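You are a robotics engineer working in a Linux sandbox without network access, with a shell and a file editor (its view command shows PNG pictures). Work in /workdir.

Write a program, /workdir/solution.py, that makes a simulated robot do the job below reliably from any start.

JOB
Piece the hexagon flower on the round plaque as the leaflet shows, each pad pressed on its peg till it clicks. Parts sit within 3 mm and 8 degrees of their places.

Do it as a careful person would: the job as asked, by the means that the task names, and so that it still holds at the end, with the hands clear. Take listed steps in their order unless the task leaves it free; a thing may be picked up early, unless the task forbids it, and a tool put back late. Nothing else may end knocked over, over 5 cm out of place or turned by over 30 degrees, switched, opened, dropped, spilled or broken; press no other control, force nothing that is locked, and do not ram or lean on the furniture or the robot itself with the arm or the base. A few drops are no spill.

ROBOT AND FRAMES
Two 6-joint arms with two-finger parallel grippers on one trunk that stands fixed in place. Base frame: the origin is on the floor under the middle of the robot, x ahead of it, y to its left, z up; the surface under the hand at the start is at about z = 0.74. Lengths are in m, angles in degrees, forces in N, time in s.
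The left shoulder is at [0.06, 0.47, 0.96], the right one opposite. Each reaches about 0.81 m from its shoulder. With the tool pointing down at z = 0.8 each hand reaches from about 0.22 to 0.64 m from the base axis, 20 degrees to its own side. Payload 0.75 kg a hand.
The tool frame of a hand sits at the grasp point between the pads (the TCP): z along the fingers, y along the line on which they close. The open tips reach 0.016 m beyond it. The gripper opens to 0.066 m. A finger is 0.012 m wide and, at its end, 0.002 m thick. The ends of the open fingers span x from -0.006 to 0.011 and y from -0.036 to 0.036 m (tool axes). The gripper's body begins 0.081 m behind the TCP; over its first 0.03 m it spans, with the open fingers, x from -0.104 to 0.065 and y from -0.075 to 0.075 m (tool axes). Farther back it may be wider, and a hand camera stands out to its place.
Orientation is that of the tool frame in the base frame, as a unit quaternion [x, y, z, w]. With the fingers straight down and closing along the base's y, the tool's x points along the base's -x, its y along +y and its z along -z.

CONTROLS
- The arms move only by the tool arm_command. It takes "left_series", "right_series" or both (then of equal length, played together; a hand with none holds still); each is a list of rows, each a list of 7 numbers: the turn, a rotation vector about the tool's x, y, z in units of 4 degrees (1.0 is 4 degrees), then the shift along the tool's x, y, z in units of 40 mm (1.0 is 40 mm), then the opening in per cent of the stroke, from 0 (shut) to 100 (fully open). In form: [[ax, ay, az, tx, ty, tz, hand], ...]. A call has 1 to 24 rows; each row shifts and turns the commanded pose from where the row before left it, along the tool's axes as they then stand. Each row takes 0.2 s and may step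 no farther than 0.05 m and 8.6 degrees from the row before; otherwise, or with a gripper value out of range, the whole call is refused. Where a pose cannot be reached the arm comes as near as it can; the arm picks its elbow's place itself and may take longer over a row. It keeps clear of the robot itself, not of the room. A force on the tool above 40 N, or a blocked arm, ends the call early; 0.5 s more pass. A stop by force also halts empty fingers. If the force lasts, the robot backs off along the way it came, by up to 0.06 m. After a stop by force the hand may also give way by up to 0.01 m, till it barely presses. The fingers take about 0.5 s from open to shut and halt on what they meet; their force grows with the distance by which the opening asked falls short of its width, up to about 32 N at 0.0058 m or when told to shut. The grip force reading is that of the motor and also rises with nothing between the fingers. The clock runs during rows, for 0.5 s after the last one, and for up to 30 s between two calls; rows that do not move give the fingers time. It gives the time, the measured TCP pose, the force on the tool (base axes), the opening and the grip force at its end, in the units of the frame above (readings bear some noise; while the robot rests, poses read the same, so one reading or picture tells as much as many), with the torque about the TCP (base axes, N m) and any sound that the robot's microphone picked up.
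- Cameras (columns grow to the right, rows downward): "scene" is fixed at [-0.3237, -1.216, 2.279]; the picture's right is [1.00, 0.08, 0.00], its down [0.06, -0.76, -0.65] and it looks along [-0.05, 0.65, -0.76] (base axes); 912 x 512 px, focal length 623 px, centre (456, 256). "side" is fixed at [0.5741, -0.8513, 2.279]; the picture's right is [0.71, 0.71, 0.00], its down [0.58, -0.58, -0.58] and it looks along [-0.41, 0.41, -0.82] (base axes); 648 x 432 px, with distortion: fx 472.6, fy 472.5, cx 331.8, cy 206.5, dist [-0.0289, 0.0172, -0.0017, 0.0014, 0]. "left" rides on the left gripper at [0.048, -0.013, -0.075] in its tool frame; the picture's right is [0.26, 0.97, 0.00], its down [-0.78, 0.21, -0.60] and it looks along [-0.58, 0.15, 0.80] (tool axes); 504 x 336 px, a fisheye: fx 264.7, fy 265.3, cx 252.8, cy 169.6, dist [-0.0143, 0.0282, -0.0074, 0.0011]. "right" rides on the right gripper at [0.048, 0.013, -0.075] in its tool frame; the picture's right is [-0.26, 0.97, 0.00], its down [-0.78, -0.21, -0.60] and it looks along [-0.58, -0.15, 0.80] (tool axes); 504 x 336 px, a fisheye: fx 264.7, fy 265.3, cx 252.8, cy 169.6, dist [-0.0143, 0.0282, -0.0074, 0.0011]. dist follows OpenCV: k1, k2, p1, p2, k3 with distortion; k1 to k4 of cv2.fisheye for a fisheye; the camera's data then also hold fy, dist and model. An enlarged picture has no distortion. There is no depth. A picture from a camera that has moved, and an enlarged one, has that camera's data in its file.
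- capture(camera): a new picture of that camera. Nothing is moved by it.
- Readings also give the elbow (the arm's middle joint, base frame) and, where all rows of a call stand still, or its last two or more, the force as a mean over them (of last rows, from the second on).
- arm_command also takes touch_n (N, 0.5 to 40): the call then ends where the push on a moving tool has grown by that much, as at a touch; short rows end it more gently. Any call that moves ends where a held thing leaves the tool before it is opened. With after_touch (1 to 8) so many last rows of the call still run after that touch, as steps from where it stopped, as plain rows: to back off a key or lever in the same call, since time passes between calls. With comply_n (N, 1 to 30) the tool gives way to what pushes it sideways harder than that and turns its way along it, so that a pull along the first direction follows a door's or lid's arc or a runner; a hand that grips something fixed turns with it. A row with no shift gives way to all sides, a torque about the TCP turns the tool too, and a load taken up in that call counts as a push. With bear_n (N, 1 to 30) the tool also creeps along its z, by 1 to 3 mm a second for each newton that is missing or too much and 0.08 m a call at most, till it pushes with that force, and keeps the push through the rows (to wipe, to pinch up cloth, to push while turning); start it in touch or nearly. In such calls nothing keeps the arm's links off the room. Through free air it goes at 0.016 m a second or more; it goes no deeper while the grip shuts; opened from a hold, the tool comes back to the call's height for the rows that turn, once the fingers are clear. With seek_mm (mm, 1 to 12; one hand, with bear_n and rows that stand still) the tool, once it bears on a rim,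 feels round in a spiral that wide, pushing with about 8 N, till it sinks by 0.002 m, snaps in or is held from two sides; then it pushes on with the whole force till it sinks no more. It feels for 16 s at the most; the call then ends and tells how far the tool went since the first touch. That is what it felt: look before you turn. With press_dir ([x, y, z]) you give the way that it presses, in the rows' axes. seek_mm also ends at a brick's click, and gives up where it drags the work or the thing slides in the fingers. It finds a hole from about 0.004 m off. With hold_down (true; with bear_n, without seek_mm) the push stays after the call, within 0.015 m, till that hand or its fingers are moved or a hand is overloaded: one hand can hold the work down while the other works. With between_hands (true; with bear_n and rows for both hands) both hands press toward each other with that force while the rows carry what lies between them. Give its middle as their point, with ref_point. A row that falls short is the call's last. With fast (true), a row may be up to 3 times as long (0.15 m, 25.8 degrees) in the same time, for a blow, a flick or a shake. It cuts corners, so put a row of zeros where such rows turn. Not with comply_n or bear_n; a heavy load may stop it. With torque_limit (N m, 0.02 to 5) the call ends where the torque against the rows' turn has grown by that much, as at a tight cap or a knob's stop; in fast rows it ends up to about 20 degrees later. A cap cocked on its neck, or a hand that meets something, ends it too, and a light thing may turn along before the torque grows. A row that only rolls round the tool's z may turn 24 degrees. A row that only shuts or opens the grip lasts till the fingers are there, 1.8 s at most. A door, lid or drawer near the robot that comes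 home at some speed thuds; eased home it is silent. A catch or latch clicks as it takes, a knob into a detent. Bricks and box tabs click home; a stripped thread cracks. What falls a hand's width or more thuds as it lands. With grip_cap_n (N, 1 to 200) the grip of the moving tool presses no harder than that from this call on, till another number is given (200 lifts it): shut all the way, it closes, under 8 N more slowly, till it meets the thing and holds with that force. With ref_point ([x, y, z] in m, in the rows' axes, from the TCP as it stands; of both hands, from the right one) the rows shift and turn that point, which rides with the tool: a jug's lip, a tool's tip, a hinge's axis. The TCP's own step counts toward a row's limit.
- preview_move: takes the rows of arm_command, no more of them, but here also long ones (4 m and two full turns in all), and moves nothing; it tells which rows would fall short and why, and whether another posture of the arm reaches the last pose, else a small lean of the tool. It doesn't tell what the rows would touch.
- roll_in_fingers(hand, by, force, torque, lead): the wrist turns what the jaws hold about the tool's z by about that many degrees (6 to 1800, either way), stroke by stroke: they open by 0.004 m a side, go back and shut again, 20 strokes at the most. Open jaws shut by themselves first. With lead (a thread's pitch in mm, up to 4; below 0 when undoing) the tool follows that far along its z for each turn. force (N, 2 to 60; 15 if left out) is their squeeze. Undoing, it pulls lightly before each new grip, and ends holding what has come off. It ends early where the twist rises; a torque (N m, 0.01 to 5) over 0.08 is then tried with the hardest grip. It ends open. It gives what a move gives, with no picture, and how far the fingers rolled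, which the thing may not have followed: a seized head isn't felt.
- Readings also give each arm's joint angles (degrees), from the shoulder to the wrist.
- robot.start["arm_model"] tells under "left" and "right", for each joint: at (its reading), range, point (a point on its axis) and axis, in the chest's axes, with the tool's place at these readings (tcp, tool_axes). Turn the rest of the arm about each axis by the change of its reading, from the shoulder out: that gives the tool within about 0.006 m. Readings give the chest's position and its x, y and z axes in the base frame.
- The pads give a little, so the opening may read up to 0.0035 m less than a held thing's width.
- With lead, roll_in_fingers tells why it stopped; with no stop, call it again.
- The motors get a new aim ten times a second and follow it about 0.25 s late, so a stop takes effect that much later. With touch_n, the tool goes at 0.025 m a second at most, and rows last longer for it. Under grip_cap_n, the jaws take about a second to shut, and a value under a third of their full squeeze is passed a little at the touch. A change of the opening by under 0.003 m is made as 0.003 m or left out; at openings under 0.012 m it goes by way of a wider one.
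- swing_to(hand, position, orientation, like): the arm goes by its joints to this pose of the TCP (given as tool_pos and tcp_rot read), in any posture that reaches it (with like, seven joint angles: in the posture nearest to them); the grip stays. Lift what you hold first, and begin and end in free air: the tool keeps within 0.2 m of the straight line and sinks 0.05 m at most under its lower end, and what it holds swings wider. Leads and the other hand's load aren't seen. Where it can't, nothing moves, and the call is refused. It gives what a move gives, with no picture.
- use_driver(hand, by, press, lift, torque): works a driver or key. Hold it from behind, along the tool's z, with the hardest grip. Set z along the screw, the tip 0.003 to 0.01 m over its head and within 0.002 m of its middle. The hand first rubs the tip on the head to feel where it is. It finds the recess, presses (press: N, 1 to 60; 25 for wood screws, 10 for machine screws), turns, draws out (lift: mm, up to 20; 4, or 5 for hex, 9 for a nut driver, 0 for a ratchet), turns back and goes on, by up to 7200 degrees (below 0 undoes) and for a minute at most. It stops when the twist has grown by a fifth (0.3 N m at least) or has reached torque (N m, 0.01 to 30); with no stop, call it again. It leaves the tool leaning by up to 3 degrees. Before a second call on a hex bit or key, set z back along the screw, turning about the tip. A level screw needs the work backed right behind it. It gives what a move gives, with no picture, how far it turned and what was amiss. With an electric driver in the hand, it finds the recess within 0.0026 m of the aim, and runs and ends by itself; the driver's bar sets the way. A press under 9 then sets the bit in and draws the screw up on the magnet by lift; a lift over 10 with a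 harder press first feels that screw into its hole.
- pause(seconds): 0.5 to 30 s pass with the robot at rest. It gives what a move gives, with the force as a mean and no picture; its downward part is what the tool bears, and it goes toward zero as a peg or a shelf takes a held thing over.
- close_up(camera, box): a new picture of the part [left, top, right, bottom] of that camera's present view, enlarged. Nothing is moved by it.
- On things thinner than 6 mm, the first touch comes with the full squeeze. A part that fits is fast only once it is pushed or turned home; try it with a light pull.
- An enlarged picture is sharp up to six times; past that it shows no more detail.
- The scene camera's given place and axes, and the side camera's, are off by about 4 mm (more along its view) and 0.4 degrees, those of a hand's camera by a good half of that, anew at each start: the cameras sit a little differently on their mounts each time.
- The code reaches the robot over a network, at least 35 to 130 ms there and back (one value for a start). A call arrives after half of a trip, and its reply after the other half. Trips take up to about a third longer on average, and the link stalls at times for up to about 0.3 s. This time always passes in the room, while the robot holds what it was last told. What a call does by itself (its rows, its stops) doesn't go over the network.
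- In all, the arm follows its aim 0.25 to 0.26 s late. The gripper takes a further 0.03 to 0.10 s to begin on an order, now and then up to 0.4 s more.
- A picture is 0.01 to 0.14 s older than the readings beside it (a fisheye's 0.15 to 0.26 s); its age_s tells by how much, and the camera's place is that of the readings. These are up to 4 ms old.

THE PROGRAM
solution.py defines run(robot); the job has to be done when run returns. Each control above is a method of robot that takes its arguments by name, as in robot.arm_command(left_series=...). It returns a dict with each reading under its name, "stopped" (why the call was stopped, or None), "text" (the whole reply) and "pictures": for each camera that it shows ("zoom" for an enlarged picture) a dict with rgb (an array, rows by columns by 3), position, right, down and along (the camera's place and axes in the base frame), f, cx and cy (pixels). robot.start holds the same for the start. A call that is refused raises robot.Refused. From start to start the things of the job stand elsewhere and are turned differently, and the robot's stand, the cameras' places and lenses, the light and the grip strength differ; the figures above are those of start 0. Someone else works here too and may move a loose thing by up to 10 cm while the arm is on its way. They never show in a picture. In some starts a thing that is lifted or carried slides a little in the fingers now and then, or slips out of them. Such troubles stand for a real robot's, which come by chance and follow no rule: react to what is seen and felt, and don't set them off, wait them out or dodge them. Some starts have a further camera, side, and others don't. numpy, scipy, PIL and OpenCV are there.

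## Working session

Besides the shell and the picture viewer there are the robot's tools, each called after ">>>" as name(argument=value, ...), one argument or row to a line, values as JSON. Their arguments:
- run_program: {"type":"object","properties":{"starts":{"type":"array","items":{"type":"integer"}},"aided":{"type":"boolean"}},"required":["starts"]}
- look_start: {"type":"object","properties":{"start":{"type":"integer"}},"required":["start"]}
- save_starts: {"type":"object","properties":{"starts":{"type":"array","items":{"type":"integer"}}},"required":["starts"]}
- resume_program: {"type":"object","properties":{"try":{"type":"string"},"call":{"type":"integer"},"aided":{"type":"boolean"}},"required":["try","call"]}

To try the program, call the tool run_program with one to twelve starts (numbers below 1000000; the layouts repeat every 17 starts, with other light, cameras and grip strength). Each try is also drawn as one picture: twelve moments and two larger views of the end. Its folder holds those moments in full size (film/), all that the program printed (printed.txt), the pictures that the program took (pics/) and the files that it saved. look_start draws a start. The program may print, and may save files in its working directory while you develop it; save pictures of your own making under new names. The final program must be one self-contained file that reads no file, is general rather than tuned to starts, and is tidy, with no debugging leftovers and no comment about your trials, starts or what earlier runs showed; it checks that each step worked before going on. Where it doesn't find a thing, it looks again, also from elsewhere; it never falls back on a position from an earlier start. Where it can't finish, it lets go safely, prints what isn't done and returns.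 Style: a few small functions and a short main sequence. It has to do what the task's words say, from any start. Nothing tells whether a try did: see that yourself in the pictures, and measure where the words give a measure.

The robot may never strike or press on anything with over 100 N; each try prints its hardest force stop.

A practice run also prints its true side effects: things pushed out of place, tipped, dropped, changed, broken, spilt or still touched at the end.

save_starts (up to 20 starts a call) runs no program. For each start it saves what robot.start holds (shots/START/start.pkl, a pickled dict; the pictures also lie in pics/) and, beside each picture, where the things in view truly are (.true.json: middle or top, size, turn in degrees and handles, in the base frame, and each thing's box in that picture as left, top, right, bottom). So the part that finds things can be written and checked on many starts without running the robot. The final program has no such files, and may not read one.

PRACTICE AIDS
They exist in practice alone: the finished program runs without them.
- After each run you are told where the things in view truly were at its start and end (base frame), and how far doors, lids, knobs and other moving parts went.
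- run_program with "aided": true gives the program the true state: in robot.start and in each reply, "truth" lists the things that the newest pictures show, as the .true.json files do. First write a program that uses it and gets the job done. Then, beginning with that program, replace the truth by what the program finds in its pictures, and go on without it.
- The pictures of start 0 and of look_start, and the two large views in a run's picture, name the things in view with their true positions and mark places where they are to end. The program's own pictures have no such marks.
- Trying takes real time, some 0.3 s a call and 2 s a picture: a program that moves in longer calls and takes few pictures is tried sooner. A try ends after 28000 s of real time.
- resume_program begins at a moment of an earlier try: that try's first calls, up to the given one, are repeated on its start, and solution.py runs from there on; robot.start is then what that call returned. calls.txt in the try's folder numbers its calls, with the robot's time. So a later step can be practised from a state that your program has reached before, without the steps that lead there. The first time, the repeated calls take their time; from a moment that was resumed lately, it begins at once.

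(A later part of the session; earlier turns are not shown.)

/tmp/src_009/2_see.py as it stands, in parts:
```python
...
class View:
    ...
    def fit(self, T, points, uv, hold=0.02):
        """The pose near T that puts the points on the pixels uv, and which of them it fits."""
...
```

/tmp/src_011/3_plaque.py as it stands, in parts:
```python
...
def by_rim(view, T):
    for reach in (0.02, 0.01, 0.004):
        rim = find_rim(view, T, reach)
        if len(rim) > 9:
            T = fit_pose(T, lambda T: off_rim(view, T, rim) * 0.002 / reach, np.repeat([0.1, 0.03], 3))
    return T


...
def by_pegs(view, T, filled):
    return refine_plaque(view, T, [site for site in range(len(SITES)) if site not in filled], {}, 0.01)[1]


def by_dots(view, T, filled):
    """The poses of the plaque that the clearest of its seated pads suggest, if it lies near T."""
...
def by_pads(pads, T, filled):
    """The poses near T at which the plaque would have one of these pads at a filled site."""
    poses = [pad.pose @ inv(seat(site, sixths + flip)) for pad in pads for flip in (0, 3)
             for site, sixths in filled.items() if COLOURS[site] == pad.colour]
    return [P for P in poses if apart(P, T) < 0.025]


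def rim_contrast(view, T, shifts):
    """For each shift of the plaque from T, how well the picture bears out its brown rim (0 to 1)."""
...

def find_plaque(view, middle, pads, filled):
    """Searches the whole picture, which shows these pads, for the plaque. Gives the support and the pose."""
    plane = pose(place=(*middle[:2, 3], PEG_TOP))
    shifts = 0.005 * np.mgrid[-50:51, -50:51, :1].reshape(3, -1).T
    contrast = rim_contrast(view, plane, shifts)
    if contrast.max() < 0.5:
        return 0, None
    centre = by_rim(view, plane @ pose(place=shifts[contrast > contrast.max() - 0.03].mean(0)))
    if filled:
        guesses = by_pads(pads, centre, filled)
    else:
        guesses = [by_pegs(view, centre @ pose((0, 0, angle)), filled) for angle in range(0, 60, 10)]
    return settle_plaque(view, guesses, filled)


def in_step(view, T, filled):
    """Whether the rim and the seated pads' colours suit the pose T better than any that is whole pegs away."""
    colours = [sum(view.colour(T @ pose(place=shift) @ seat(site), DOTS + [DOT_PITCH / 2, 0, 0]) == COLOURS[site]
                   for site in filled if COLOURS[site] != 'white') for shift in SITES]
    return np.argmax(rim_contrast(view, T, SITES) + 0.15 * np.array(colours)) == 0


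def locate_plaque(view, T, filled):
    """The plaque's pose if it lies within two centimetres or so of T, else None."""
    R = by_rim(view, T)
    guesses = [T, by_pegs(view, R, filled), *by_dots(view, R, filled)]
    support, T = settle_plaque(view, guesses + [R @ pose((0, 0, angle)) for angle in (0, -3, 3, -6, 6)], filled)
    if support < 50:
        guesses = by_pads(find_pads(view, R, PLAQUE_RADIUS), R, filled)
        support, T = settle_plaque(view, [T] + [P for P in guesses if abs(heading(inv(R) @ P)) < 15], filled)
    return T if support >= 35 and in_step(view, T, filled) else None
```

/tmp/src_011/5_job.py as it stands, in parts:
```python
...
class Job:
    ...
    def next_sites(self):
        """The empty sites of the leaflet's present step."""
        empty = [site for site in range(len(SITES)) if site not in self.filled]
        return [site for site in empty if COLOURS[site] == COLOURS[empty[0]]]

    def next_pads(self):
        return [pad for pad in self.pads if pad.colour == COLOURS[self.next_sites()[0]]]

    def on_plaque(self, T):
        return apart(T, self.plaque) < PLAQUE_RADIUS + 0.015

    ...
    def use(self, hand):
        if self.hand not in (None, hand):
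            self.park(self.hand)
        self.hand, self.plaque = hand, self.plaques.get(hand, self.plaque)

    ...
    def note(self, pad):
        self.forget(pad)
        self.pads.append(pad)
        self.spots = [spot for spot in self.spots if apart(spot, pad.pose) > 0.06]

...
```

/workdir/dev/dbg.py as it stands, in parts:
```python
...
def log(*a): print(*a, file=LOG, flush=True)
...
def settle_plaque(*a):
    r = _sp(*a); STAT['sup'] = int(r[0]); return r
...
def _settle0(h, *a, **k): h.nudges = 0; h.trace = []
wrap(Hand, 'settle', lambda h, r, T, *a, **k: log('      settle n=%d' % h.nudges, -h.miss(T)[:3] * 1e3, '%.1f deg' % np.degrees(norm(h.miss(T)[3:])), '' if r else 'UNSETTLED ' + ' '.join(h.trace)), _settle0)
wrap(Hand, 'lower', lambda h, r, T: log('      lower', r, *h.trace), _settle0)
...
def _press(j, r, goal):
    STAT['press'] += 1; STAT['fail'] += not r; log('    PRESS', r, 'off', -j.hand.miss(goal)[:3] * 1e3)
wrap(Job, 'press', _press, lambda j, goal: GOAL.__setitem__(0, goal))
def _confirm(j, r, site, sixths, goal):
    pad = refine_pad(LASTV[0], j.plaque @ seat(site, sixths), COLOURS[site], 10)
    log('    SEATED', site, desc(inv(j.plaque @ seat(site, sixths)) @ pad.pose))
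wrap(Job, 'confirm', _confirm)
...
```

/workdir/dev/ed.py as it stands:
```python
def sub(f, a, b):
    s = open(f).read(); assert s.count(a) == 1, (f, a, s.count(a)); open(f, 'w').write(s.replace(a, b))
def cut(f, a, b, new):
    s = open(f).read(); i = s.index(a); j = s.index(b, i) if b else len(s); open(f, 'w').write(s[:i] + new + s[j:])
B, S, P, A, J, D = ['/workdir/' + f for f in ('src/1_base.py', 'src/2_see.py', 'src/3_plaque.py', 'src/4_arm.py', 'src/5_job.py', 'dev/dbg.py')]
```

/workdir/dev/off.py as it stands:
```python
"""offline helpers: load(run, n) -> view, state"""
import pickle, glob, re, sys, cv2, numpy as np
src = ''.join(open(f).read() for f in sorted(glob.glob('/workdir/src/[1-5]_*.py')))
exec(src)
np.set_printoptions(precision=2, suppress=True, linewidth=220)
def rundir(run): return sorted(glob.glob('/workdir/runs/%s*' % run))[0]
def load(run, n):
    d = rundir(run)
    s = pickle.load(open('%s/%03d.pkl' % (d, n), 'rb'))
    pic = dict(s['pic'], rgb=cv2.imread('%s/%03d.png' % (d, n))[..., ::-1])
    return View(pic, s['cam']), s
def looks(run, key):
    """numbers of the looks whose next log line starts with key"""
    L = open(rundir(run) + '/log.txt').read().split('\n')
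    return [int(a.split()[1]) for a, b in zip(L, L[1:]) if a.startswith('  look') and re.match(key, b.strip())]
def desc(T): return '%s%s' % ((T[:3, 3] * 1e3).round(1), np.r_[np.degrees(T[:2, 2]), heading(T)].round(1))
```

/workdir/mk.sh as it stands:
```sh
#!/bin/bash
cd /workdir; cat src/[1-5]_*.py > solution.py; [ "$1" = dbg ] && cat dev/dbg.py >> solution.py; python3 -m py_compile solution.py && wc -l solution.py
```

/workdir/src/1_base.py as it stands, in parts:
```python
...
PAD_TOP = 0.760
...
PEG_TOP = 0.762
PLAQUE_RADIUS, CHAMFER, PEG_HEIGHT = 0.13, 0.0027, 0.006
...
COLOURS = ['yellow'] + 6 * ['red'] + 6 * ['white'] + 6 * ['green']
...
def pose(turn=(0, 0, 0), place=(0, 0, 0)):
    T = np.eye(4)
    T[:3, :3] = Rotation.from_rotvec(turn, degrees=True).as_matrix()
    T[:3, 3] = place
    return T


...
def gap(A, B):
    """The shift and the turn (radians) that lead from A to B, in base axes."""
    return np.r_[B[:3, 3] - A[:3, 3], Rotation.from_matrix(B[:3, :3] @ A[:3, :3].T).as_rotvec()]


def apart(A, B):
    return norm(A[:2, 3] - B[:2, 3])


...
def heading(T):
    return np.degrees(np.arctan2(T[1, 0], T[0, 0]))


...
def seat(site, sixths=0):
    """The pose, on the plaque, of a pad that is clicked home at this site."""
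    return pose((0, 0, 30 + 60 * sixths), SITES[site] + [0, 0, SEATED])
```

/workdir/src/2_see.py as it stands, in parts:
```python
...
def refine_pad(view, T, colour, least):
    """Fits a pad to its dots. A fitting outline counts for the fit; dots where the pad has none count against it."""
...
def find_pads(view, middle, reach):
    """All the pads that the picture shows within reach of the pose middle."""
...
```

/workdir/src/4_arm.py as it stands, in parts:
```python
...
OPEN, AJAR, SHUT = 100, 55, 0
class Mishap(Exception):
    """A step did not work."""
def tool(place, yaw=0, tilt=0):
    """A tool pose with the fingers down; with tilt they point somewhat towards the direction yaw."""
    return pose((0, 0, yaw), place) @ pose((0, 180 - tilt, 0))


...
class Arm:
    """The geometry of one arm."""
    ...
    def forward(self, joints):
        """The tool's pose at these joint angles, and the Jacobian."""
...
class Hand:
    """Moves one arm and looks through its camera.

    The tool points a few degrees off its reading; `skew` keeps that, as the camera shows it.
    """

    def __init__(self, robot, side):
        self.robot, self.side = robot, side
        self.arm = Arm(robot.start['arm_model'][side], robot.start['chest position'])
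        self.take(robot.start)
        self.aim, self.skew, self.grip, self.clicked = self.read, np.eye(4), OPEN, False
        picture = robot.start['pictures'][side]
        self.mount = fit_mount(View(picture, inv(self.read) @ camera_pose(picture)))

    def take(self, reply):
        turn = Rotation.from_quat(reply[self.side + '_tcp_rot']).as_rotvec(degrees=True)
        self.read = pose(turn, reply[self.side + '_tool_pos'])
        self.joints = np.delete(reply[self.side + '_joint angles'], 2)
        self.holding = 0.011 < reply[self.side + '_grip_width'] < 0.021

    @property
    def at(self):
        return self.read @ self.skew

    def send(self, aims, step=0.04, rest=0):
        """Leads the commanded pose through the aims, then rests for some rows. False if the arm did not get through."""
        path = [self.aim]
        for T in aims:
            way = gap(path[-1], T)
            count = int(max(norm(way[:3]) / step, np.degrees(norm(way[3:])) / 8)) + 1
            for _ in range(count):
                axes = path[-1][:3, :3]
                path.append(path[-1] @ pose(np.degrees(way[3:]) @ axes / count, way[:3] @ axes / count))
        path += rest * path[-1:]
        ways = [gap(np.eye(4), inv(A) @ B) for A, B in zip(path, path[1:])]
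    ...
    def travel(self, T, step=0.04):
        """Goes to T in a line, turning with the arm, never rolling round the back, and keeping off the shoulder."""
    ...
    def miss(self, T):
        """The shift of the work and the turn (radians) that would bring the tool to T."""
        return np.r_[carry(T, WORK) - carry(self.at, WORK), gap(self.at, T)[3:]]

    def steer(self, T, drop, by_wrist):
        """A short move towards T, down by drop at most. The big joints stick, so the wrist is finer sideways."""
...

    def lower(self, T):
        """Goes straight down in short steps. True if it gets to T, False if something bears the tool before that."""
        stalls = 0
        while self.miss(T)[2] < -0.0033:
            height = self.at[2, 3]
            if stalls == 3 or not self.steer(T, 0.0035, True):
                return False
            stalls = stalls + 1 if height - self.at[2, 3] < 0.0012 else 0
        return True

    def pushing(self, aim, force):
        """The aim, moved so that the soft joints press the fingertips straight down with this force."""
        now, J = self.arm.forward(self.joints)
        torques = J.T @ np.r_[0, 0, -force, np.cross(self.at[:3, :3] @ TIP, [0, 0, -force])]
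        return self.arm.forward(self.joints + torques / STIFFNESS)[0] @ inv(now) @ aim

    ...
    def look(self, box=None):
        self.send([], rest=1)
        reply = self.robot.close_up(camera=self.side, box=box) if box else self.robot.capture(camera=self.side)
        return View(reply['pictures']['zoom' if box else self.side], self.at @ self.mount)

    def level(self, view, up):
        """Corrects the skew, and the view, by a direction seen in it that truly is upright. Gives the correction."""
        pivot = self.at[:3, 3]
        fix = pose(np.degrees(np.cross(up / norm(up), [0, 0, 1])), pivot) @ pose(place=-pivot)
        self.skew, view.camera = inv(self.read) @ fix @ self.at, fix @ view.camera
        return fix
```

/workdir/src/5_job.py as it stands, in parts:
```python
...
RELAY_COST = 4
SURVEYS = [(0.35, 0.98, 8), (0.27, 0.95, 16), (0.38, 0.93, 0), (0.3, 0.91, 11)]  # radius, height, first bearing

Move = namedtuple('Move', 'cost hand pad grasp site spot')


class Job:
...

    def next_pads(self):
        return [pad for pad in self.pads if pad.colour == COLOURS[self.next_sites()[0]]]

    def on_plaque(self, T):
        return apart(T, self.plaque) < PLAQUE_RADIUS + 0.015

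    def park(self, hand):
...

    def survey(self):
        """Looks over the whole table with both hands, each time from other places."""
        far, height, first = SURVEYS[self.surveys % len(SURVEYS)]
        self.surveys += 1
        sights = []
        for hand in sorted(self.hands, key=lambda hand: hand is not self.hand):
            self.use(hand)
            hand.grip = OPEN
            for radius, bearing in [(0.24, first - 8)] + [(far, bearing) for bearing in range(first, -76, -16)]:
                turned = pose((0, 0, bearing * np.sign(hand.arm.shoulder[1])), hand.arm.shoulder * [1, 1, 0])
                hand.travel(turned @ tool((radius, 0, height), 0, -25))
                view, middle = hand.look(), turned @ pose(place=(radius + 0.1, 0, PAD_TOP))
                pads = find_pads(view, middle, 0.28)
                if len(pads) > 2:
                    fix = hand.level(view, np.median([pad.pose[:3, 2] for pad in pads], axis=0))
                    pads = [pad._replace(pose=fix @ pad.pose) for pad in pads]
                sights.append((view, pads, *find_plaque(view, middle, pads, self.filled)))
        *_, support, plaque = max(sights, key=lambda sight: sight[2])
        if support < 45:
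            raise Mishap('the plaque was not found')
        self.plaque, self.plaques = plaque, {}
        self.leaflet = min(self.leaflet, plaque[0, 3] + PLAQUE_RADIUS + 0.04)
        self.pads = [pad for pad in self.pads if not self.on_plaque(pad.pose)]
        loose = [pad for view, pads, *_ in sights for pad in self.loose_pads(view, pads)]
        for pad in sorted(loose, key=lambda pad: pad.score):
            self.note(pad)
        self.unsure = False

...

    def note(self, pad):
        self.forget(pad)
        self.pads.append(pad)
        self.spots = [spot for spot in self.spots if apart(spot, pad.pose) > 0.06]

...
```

```bash
cd /workdir; export OMP_NUM_THREADS=1 OPENBLAS_NUM_THREADS=1; python3 - <<'EOF'
exec(open('/workdir/dev/ed.py').read())
cut(P, "def find_plaque(", "def in_step(", '''def find_plaque(view, near, pads, filled, turn=180):
    """Searches the picture, which shows these pads, for the plaque, turned by turn at most. Gives support and pose."""
    plane = pose((0, 0, heading(near)), (*near[:2, 3], PEG_TOP))
    shifts = 0.005 * np.mgrid[-50:51, -50:51, :1].reshape(3, -1).T
    contrast, guesses = rim_contrast(view, plane, shifts), by_pads(pads, near, filled)
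    if contrast.max() > 0.5:
        centre = by_rim(view, plane @ pose(place=shifts[contrast > contrast.max() - 0.03].mean(0)))
        guesses += by_pads(pads, centre, filled)
        guesses += [by_pegs(view, centre @ pose((0, 0, angle)), {}) for angle in range(-30, 30, 10) if len(filled) < 2]
    return settle_plaque(view, [T for T in guesses if abs(heading(inv(plane) @ T)) <= turn], filled)


''')
s=open(P).read(); i=s.index("def locate_plaque(")
open(P,'w').write(s[:i]+'''def locate_plaque(view, T, filled):
    """The plaque's pose, looked for near T first; None if the picture does not show it well."""
    R = by_rim(view, T)
    guesses = [T, by_pegs(view, R, filled), *by_dots(view, R, filled)]
    fits = [settle_plaque(view, guesses + [R @ pose((0, 0, angle)) for angle in (0, -3, 3, -6, 6)], filled)]
    if fits[0][0] < 50:
        fits.append(find_plaque(view, T, find_pads(view, T, 0.2), filled, turn=20))
    support, T = max(fits, key=lambda fit: fit[0])
    return T if support >= 35 and in_step(view, T, filled) else None
''')
sub(P, "if apart(P, T) < 0.025]", "if apart(P, T) < 0.03]")
sub(J, "SURVEYS = [(0.35, 0.98, 8), (0.27, 0.95, 16), (0.38, 0.93, 0), (0.3, 0.91, 11)]  # radius, height, first bearing\n",
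 "SURVEY_ARCS = [(0.29, 0.96, -25, None), (0.45, 1.03, -12, [142, 40, 362, 260])]  # radius, height, tilt, box to enlarge\n"
 "SURVEY_SHIFTS = [(0, 0), (-0.04, 8), (0.02, 4), (-0.02, 12)]  # in radius and bearing, from one survey to the next\n")
cut(J, "    def next_pads(self", "    def on_plaque(", '''    def next_pads(self):
        """The best seen pads for those sites."""
        sites = self.next_sites()
        return sorted((pad for pad in self.pads if pad.colour == COLOURS[sites[0]]), key=lambda pad: -pad.score)[:len(sites)]

''')
cut(J, "    def survey(self", "    def note(self", '''    def sweep(self, hand):
        """Leads the hand in along a near arc and back along a far one. Yields each view, its pads and its plaque."""
        farther, first = SURVEY_SHIFTS[self.surveys % len(SURVEY_SHIFTS)]
        bearings = np.arange(4 + first, -70, -17) * np.sign(hand.arm.shoulder[1])
        for (radius, height, tilt, box), way in zip(SURVEY_ARCS, (bearings, bearings[::-1])):
            for bearing in way:
                turned = pose((0, 0, bearing), hand.arm.shoulder * [1, 1, 0]) @ pose(place=(radius + farther, 0, 0))
                hand.travel(turned @ tool((0, 0, height), 0, tilt))
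                view, middle = hand.look(box), turned @ pose(place=(0.1, 0, PAD_TOP))
                pads = find_pads(view, middle, 0.28)
                if len(pads) > 2:
                    fix = hand.level(view, np.median([pad.pose[:3, 2] for pad in pads], axis=0))
                    pads = [pad._replace(pose=fix @ pad.pose) for pad in pads]
                yield Sight(hand, view, pads, *find_plaque(view, middle, pads, self.filled))

    def survey(self):
        """Looks over the whole table with both hands, each time from other places."""
        sights = []
        for hand in sorted(self.hands, key=lambda hand: hand is not self.hand):
            self.use(hand)
            hand.grip = OPEN
            sights += self.sweep(hand)
        self.surveys += 1
        clear = sorted((sight for sight in sights if sight.support > 45), key=lambda sight: sight.support)
        if not clear:
            raise Mishap('the plaque was not found')
        self.plaque = clear[-1].plaque
        self.plaques = {sight.hand: sight.plaque for sight in clear if abs(heading(inv(self.plaque) @ sight.plaque)) < 15}
        self.leaflet = min(self.leaflet, self.plaque[0, 3] + PLAQUE_RADIUS + 0.04)
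        self.pads = [pad for pad in self.pads if not self.on_plaque(pad.pose)]
        loose = [pad for sight in sights for pad in self.loose_pads(sight.view, sight.pads)]
        for pad in sorted(loose, key=lambda pad: pad.score):
            self.note(pad)
        self.unsure = False

    def loose_pads(self, view, pads):
        """Those of the pads in a picture that are not seated on the plaque."""
        beside = [pad for pad in pads if not self.on_plaque(pad.pose)]
        plaque = None if len(beside) == len(pads) else locate_plaque(view, self.plaque, self.filled)
        if plaque is None:
            return beside
        seated = [(COLOURS[site], plaque @ seat(site)) for site in self.filled]
        return beside + [pad for pad in pads if self.on_plaque(pad.pose) and pad.score > 20
                         and all(view.beside(pad.pose, S) > 0.018 for colour, S in seated if colour == pad.colour)]

''')
sub(J, "Move = namedtuple('Move', 'cost hand pad grasp site spot')\n", "Move = namedtuple('Move', 'cost hand pad grasp site spot')\nSight = namedtuple('Sight', 'hand view pads support plaque')\n")
EOF
cat > /tmp/w.py <<'EOF'
exec(open('/workdir/dev/off.py').read())
import time
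for run,n in (('011_start11',63),('011_start11',64)):
    v,s=load(run,n); t=time.time(); T=locate_plaque(v,s['plaque'],s['filled']); print(n,T is not None and desc(T),time.time()-t)
EOF
python3 /tmp/w.py; grep -n -B1 UNSEEN runs/011*/log.txt | grep look | cut -c1-60
```

```text
63 [468.3  50.8 762.5][-4.9  0.8  9.5] 4.9343297481536865
64 [473.4  49.1 762.8][-4.9  1.2  9.1] 5.201106071472168
runs/011_start11/log.txt-278-  look 063 right t=550 real=786
runs/011_start11/log.txt-280-  look 064 right t=554 real=794
runs/011_start11/log.txt-320-  look 082 right t=678 real=947
runs/011_start4/log.txt-350-  look 086 right t=702 real=971 
```

```bash
cd /workdir; export OMP_NUM_THREADS=1 OPENBLAS_NUM_THREADS=1; cat > /tmp/sk.py <<'EOF'
exec(open('/workdir/dev/off.py').read())
num = lambda s: [float(x) for x in re.findall(r'-?\d+\.?\d*', s)]
st0=pickle.load(open('/workdir/shots/1/start.pkl','rb'))
for run in ('011_start1/','011_start4','011_start10','011_start11','011_start16','009_start3','009_start6'):
    d=rundir(run.strip('/')) if run[-1]!='/' else '/workdir/runs/'+run
    L=open(d+'/log.txt').read().split('\n')
    for side in ('left','right'):
        arm=Arm(st0['arm_model'][side],st0['chest position'])
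        ls=[(i,int(l.split()[1]),np.array(num(l.split(' q ')[1]))) for i,l in enumerate(L) if l.startswith('  look') and side in l]
        D=[]
        for (i,n,a),(_,_,b) in zip(ls,ls[1:]):
            if (L[i+1].startswith('    plaque') and 'UNSEEN' not in L[i+1]) or (L[i+1].startswith('    pad') and abs(a[6:]-b[6:]).sum()>0):
                at=pickle.load(open('%s/%03d.pkl'%(d,n),'rb'))['at']; read=at@inv(pose(a[6:9])); true=read@pose(b[6:9])
                up=read[:3,:3]@true[2,:3]   # true up, in read base axes
                D.append((a[:6],read,np.degrees(np.cross(up,[0,0,1]))[:2]))
        out=[]
        for name in ('tool','preroll','both','joints','joints+tool'):
            A=[];y=[]
            for q,read,e in D:
                R=read[:3,:3]; P=(read@pose((0,0,-q[5])))[:3,:3]; Jw=arm.forward(q)[1][3:]
                M={'tool':R,'preroll':P,'both':np.c_[R,P],'joints':Jw,'joints+tool':np.c_[Jw,R]}[name]
                A+=list(M[:2]); y+=list(e)
            A=np.array(A); y=np.array(y); x=np.linalg.solve(A.T@A+0.1*np.eye(A.shape[1]),A.T@y); r=norm((y-A@x).reshape(-1,2),axis=1)
            out.append('%s %.1f/%.1f'%(name,np.sqrt((r**2).mean()),r.max()))
        print(run,side,len(D),'raw %.1f'%np.sqrt((y**2).mean()*2),*out,sep='  ')
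EOF
python3 /tmp/sk.py
```

```text
011_start1/  left  48  raw 1.8  tool 0.9/1.7  preroll 1.4/2.5  both 0.8/1.7  joints 0.6/2.0  joints+tool 0.5/1.9
011_start1/  right  18  raw 4.2  tool 1.2/2.4  preroll 0.6/1.5  both 0.6/1.4  joints 0.5/1.1  joints+tool 0.5/1.0
011_start4  left  31  raw 2.7  tool 1.1/3.0  preroll 1.8/4.4  both 0.7/1.3  joints 0.5/1.0  joints+tool 0.4/1.0
011_start4  right  40  raw 3.8  tool 1.9/4.6  preroll 0.5/1.3  both 0.5/1.4  joints 0.4/1.0  joints+tool 0.4/1.0
011_start10  left  58  raw 1.8  tool 1.2/2.1  preroll 1.7/2.3  both 1.1/2.5  joints 0.4/1.2  joints+tool 0.4/1.1
011_start10  right  45  raw 3.5  tool 2.1/4.4  preroll 0.5/1.5  both 0.5/1.4  joints 0.5/1.7  joints+tool 0.4/1.3
011_start11  left  25  raw 1.0  tool 0.7/1.2  preroll 0.9/1.4  both 0.4/0.7  joints 0.4/0.9  joints+tool 0.4/0.8
011_start11  right  43  raw 2.6  tool 2.1/4.8  preroll 0.5/1.1  both 0.5/1.1  joints 0.4/1.2  joints+tool 0.4/1.1
011_start16  left  24  raw 2.9  tool 1.7/3.8  preroll 2.0/4.2  both 1.0/1.9  joints 0.4/0.6  joints+tool 0.3/0.6
011_start16  right  37  raw 1.9  tool 1.2/2.7  preroll 0.6/1.5  both 0.5/1.2  joints 0.5/1.4  joints+tool 0.5/1.2
009_start3  left  51  raw 0.6  tool 0.6/1.4  preroll 0.6/1.5  both 0.5/1.4  joints 0.5/1.4  joints+tool 0.5/1.3
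009_start3  right  52  raw 2.0  tool 1.2/2.3  preroll 0.6/2.0  both 0.6/2.0  joints 0.7/1.8  joints+tool 0.6/1.8
009_start6  left  61  raw 2.1  tool 1.3/2.4  preroll 1.8/3.0  both 1.2/2.4  joints 0.7/1.9  joints+tool 0.6/1.9
009_start6  right  48  raw 1.8  tool 1.2/3.2  preroll 0.5/1.9  both 0.5/2.0  joints 0.5/1.8  joints+tool 0.5/2.0
```

```bash
cd /workdir; export OMP_NUM_THREADS=1 OPENBLAS_NUM_THREADS=1; python3 - <<'EOF'
s=open('/tmp/sk.py').read()
s=s[:s.index("        out=[]")]+'''        ALL.append([(q,read,e,arm.forward(q)[1][3:]) for q,read,e in D])
'''
s=s.replace("st0=","ALL=[]\nst0=",1)+'''
def ev(p0,qn):
    r=[]
    for D in ALL:
        P=np.diag(np.square(p0)*1.); x=np.zeros(6)
        for k,(q,read,e,Jw) in enumerate(D):
            H=Jw[:2]; err=e-H@x
            if k: r.append(norm(err))
            P=P+qn**2*np.eye(6); K=P@H.T@inv(H@P@H.T); x=x+K@err; P=P-K@H@P
    return np.percentile(r,[50,90,99,100]).round(2)
r=[]
for D in ALL:
    for (q,read,e,_),(q2,read2,e2,_) in zip(D,D[1:]): r.append(norm(e2-(read2[:3,:3]@read[:3,:3].T@np.r_[e,0])[:2]))
print('tool',np.percentile(r,[50,90,99,100]).round(2))
for p0 in ([2]*6,[3]*6,[1,1,1,3,3,3]):
    for qn in (0.05,0.1,0.2,0.4,10): print(p0,qn,ev(p0,qn))
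for D in ALL:
    A=np.concatenate([d[3][:2] for d in D]); y=np.concatenate([d[2] for d in D]); print(np.linalg.solve(A.T@A+0.1*np.eye(6),A.T@y).round(1))
'''
exec(s)
EOF
```

```text
tool [0.32 2.12 4.83 8.11]
[2, 2, 2, 2, 2, 2] 0.05 [0.28 1.18 2.23 3.88]
[2, 2, 2, 2, 2, 2] 0.1 [0.27 1.15 2.2  2.85]
[2, 2, 2, 2, 2, 2] 0.2 [0.27 1.12 2.16 2.7 ]
[2, 2, 2, 2, 2, 2] 0.4 [0.27 1.1  2.19 2.52]
[2, 2, 2, 2, 2, 2] 10 [0.27 1.11 2.16 2.44]
[3, 3, 3, 3, 3, 3] 0.05 [0.29 1.19 2.23 4.29]
[3, 3, 3, 3, 3, 3] 0.1 [0.28 1.17 2.22 3.48]
[3, 3, 3, 3, 3, 3] 0.2 [0.27 1.12 2.2  2.75]
[3, 3, 3, 3, 3, 3] 0.4 [0.27 1.1  2.18 2.63]
[3, 3, 3, 3, 3, 3] 10 [0.27 1.11 2.16 2.44]
[1, 1, 1, 3, 3, 3] 0.05 [0.28 1.19 2.23 3.56]
[1, 1, 1, 3, 3, 3] 0.1 [0.27 1.15 2.23 2.73]
[1, 1, 1, 3, 3, 3] 0.2 [0.27 1.11 2.17 2.57]
[1, 1, 1, 3, 3, 3] 0.4 [0.27 1.1  2.19 2.46]
[1, 1, 1, 3, 3, 3] 10 [0.27 1.11 2.16 2.44]
[ 0.   0.   0.   0.2 -1.8  0.2]
[ 0.  -0.6 -0.6  3.9 -1.5 -1.6]
[ 0.  -0.8 -0.8 -0.4 -0.9  3. ]
[ 0.   0.7  0.7  3.8  0.7 -1.4]
[ 0.   0.3  0.3 -0.8  0.9 -0.4]
[ 0.  -0.1 -0.1  3.3  1.5  1.1]
[ 0.   0.   0.   1.2 -0.3 -2. ]
[ 0.  -0.2 -0.2  3.6  0.1 -3. ]
[0.  0.  0.  3.2 0.3 0.5]
[ 0.  -0.5 -0.5  1.9 -0.  -1.2]
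[ 0.  -0.1 -0.1 -0.3  0.5  1.2]
[ 0.   0.2  0.2  2.1 -0.2  0.1]
[ 0.  -0.4 -0.4 -0.2 -1.1  0. ]
[ 0.  -0.1 -0.1  2.   0.6 -0.7]
```

```bash
cd /workdir; export OMP_NUM_THREADS=1 OPENBLAS_NUM_THREADS=1; python3 - <<'EOF'
exec(open('/workdir/dev/ed.py').read())
sub(A, "    The tool points a few degrees off its reading; `skew` keeps that, as the camera shows it.\n", "    The tool leans a few degrees off its reading. That is kept as offsets of the joints, as the camera shows it.\n")
sub(A, "self.aim, self.skew, self.grip, self.clicked = self.read, np.eye(4), OPEN, False", "self.aim, self.offsets, self.grip, self.clicked = self.read, np.zeros(6), OPEN, False")
sub(A, "        self.holding = 0.011 <", "        self.leverage = self.arm.forward(self.joints)[1][3:5]  # how each joint leans the tool\n        self.holding = 0.011 <")
sub(A, '''    @property
    def at(self):
''', '''    @property
    def skew(self):
        return pose(self.leverage @ self.offsets @ self.read[:2, :3])

    @property
    def at(self):
''')
s=open(A).read(); i=s.index("    def level(self")
open(A,'w').write(s[:i]+'''    def level(self, view, up):
        """Corrects the offsets, and the view, by a direction seen in it that truly is upright. Gives the correction."""
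        before = self.at
        self.offsets += np.linalg.pinv(self.leverage) @ np.degrees(np.cross(up / norm(up), [0, 0, 1])[:2])
        fix = self.at @ inv(before)
        view.camera = fix @ view.camera
        return fix
''')
cut(A, "    def lower(self", "    def pushing(self", '''    def lower(self, T):
        """Goes straight down in short steps. True if it gets to T; if something bears the tool first, it eases off."""
        stalls = []
        while self.miss(T)[2] < -0.0033:
            height, aim = self.at[2, 3], self.aim
            if len(stalls) == 3 or not self.steer(T, 0.0035, True):
                self.send(stalls[:1])
                return False
            stalls = stalls + [aim] if height - self.at[2, 3] < 0.0012 else []
        return True

''')
sub(D, "'' if r else 'UNSETTLED ' + ' '.join(h.trace))", "'' if r else 'UNSETTLED', ' '.join(h.trace) if not r or h.miss(T)[2] > 0.004 else '')")
sub(D, "    STAT['press'] += 1; STAT['fail'] += not r; log('    PRESS', r, 'off', -j.hand.miss(goal)[:3] * 1e3)\n", """    STAT['press'] += 1; STAT['fail'] += not r; log('    PRESS', r, 'off', -j.hand.miss(goal)[:3] * 1e3)
    if not r:
        v = j.hand.look(); P = locate_plaque(v, j.plaque, j.filled); pad = refine_pad(v, j.hand.at @ j.held.pose, j.held.colour, 6)
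        if P is not None and pad: log('    PERCH seen off', gap(P @ inv(j.plaque) @ goal @ j.held.pose, pad.pose)[:3] * 1e3, 'turn', np.degrees(gap(P @ inv(j.plaque) @ goal @ j.held.pose, pad.pose)[3:]), 'plaque moved', gap(j.plaque, P)[:3] * 1e3)
""")
EOF
./mk.sh dbg
```

```text
1057 solution.py
```

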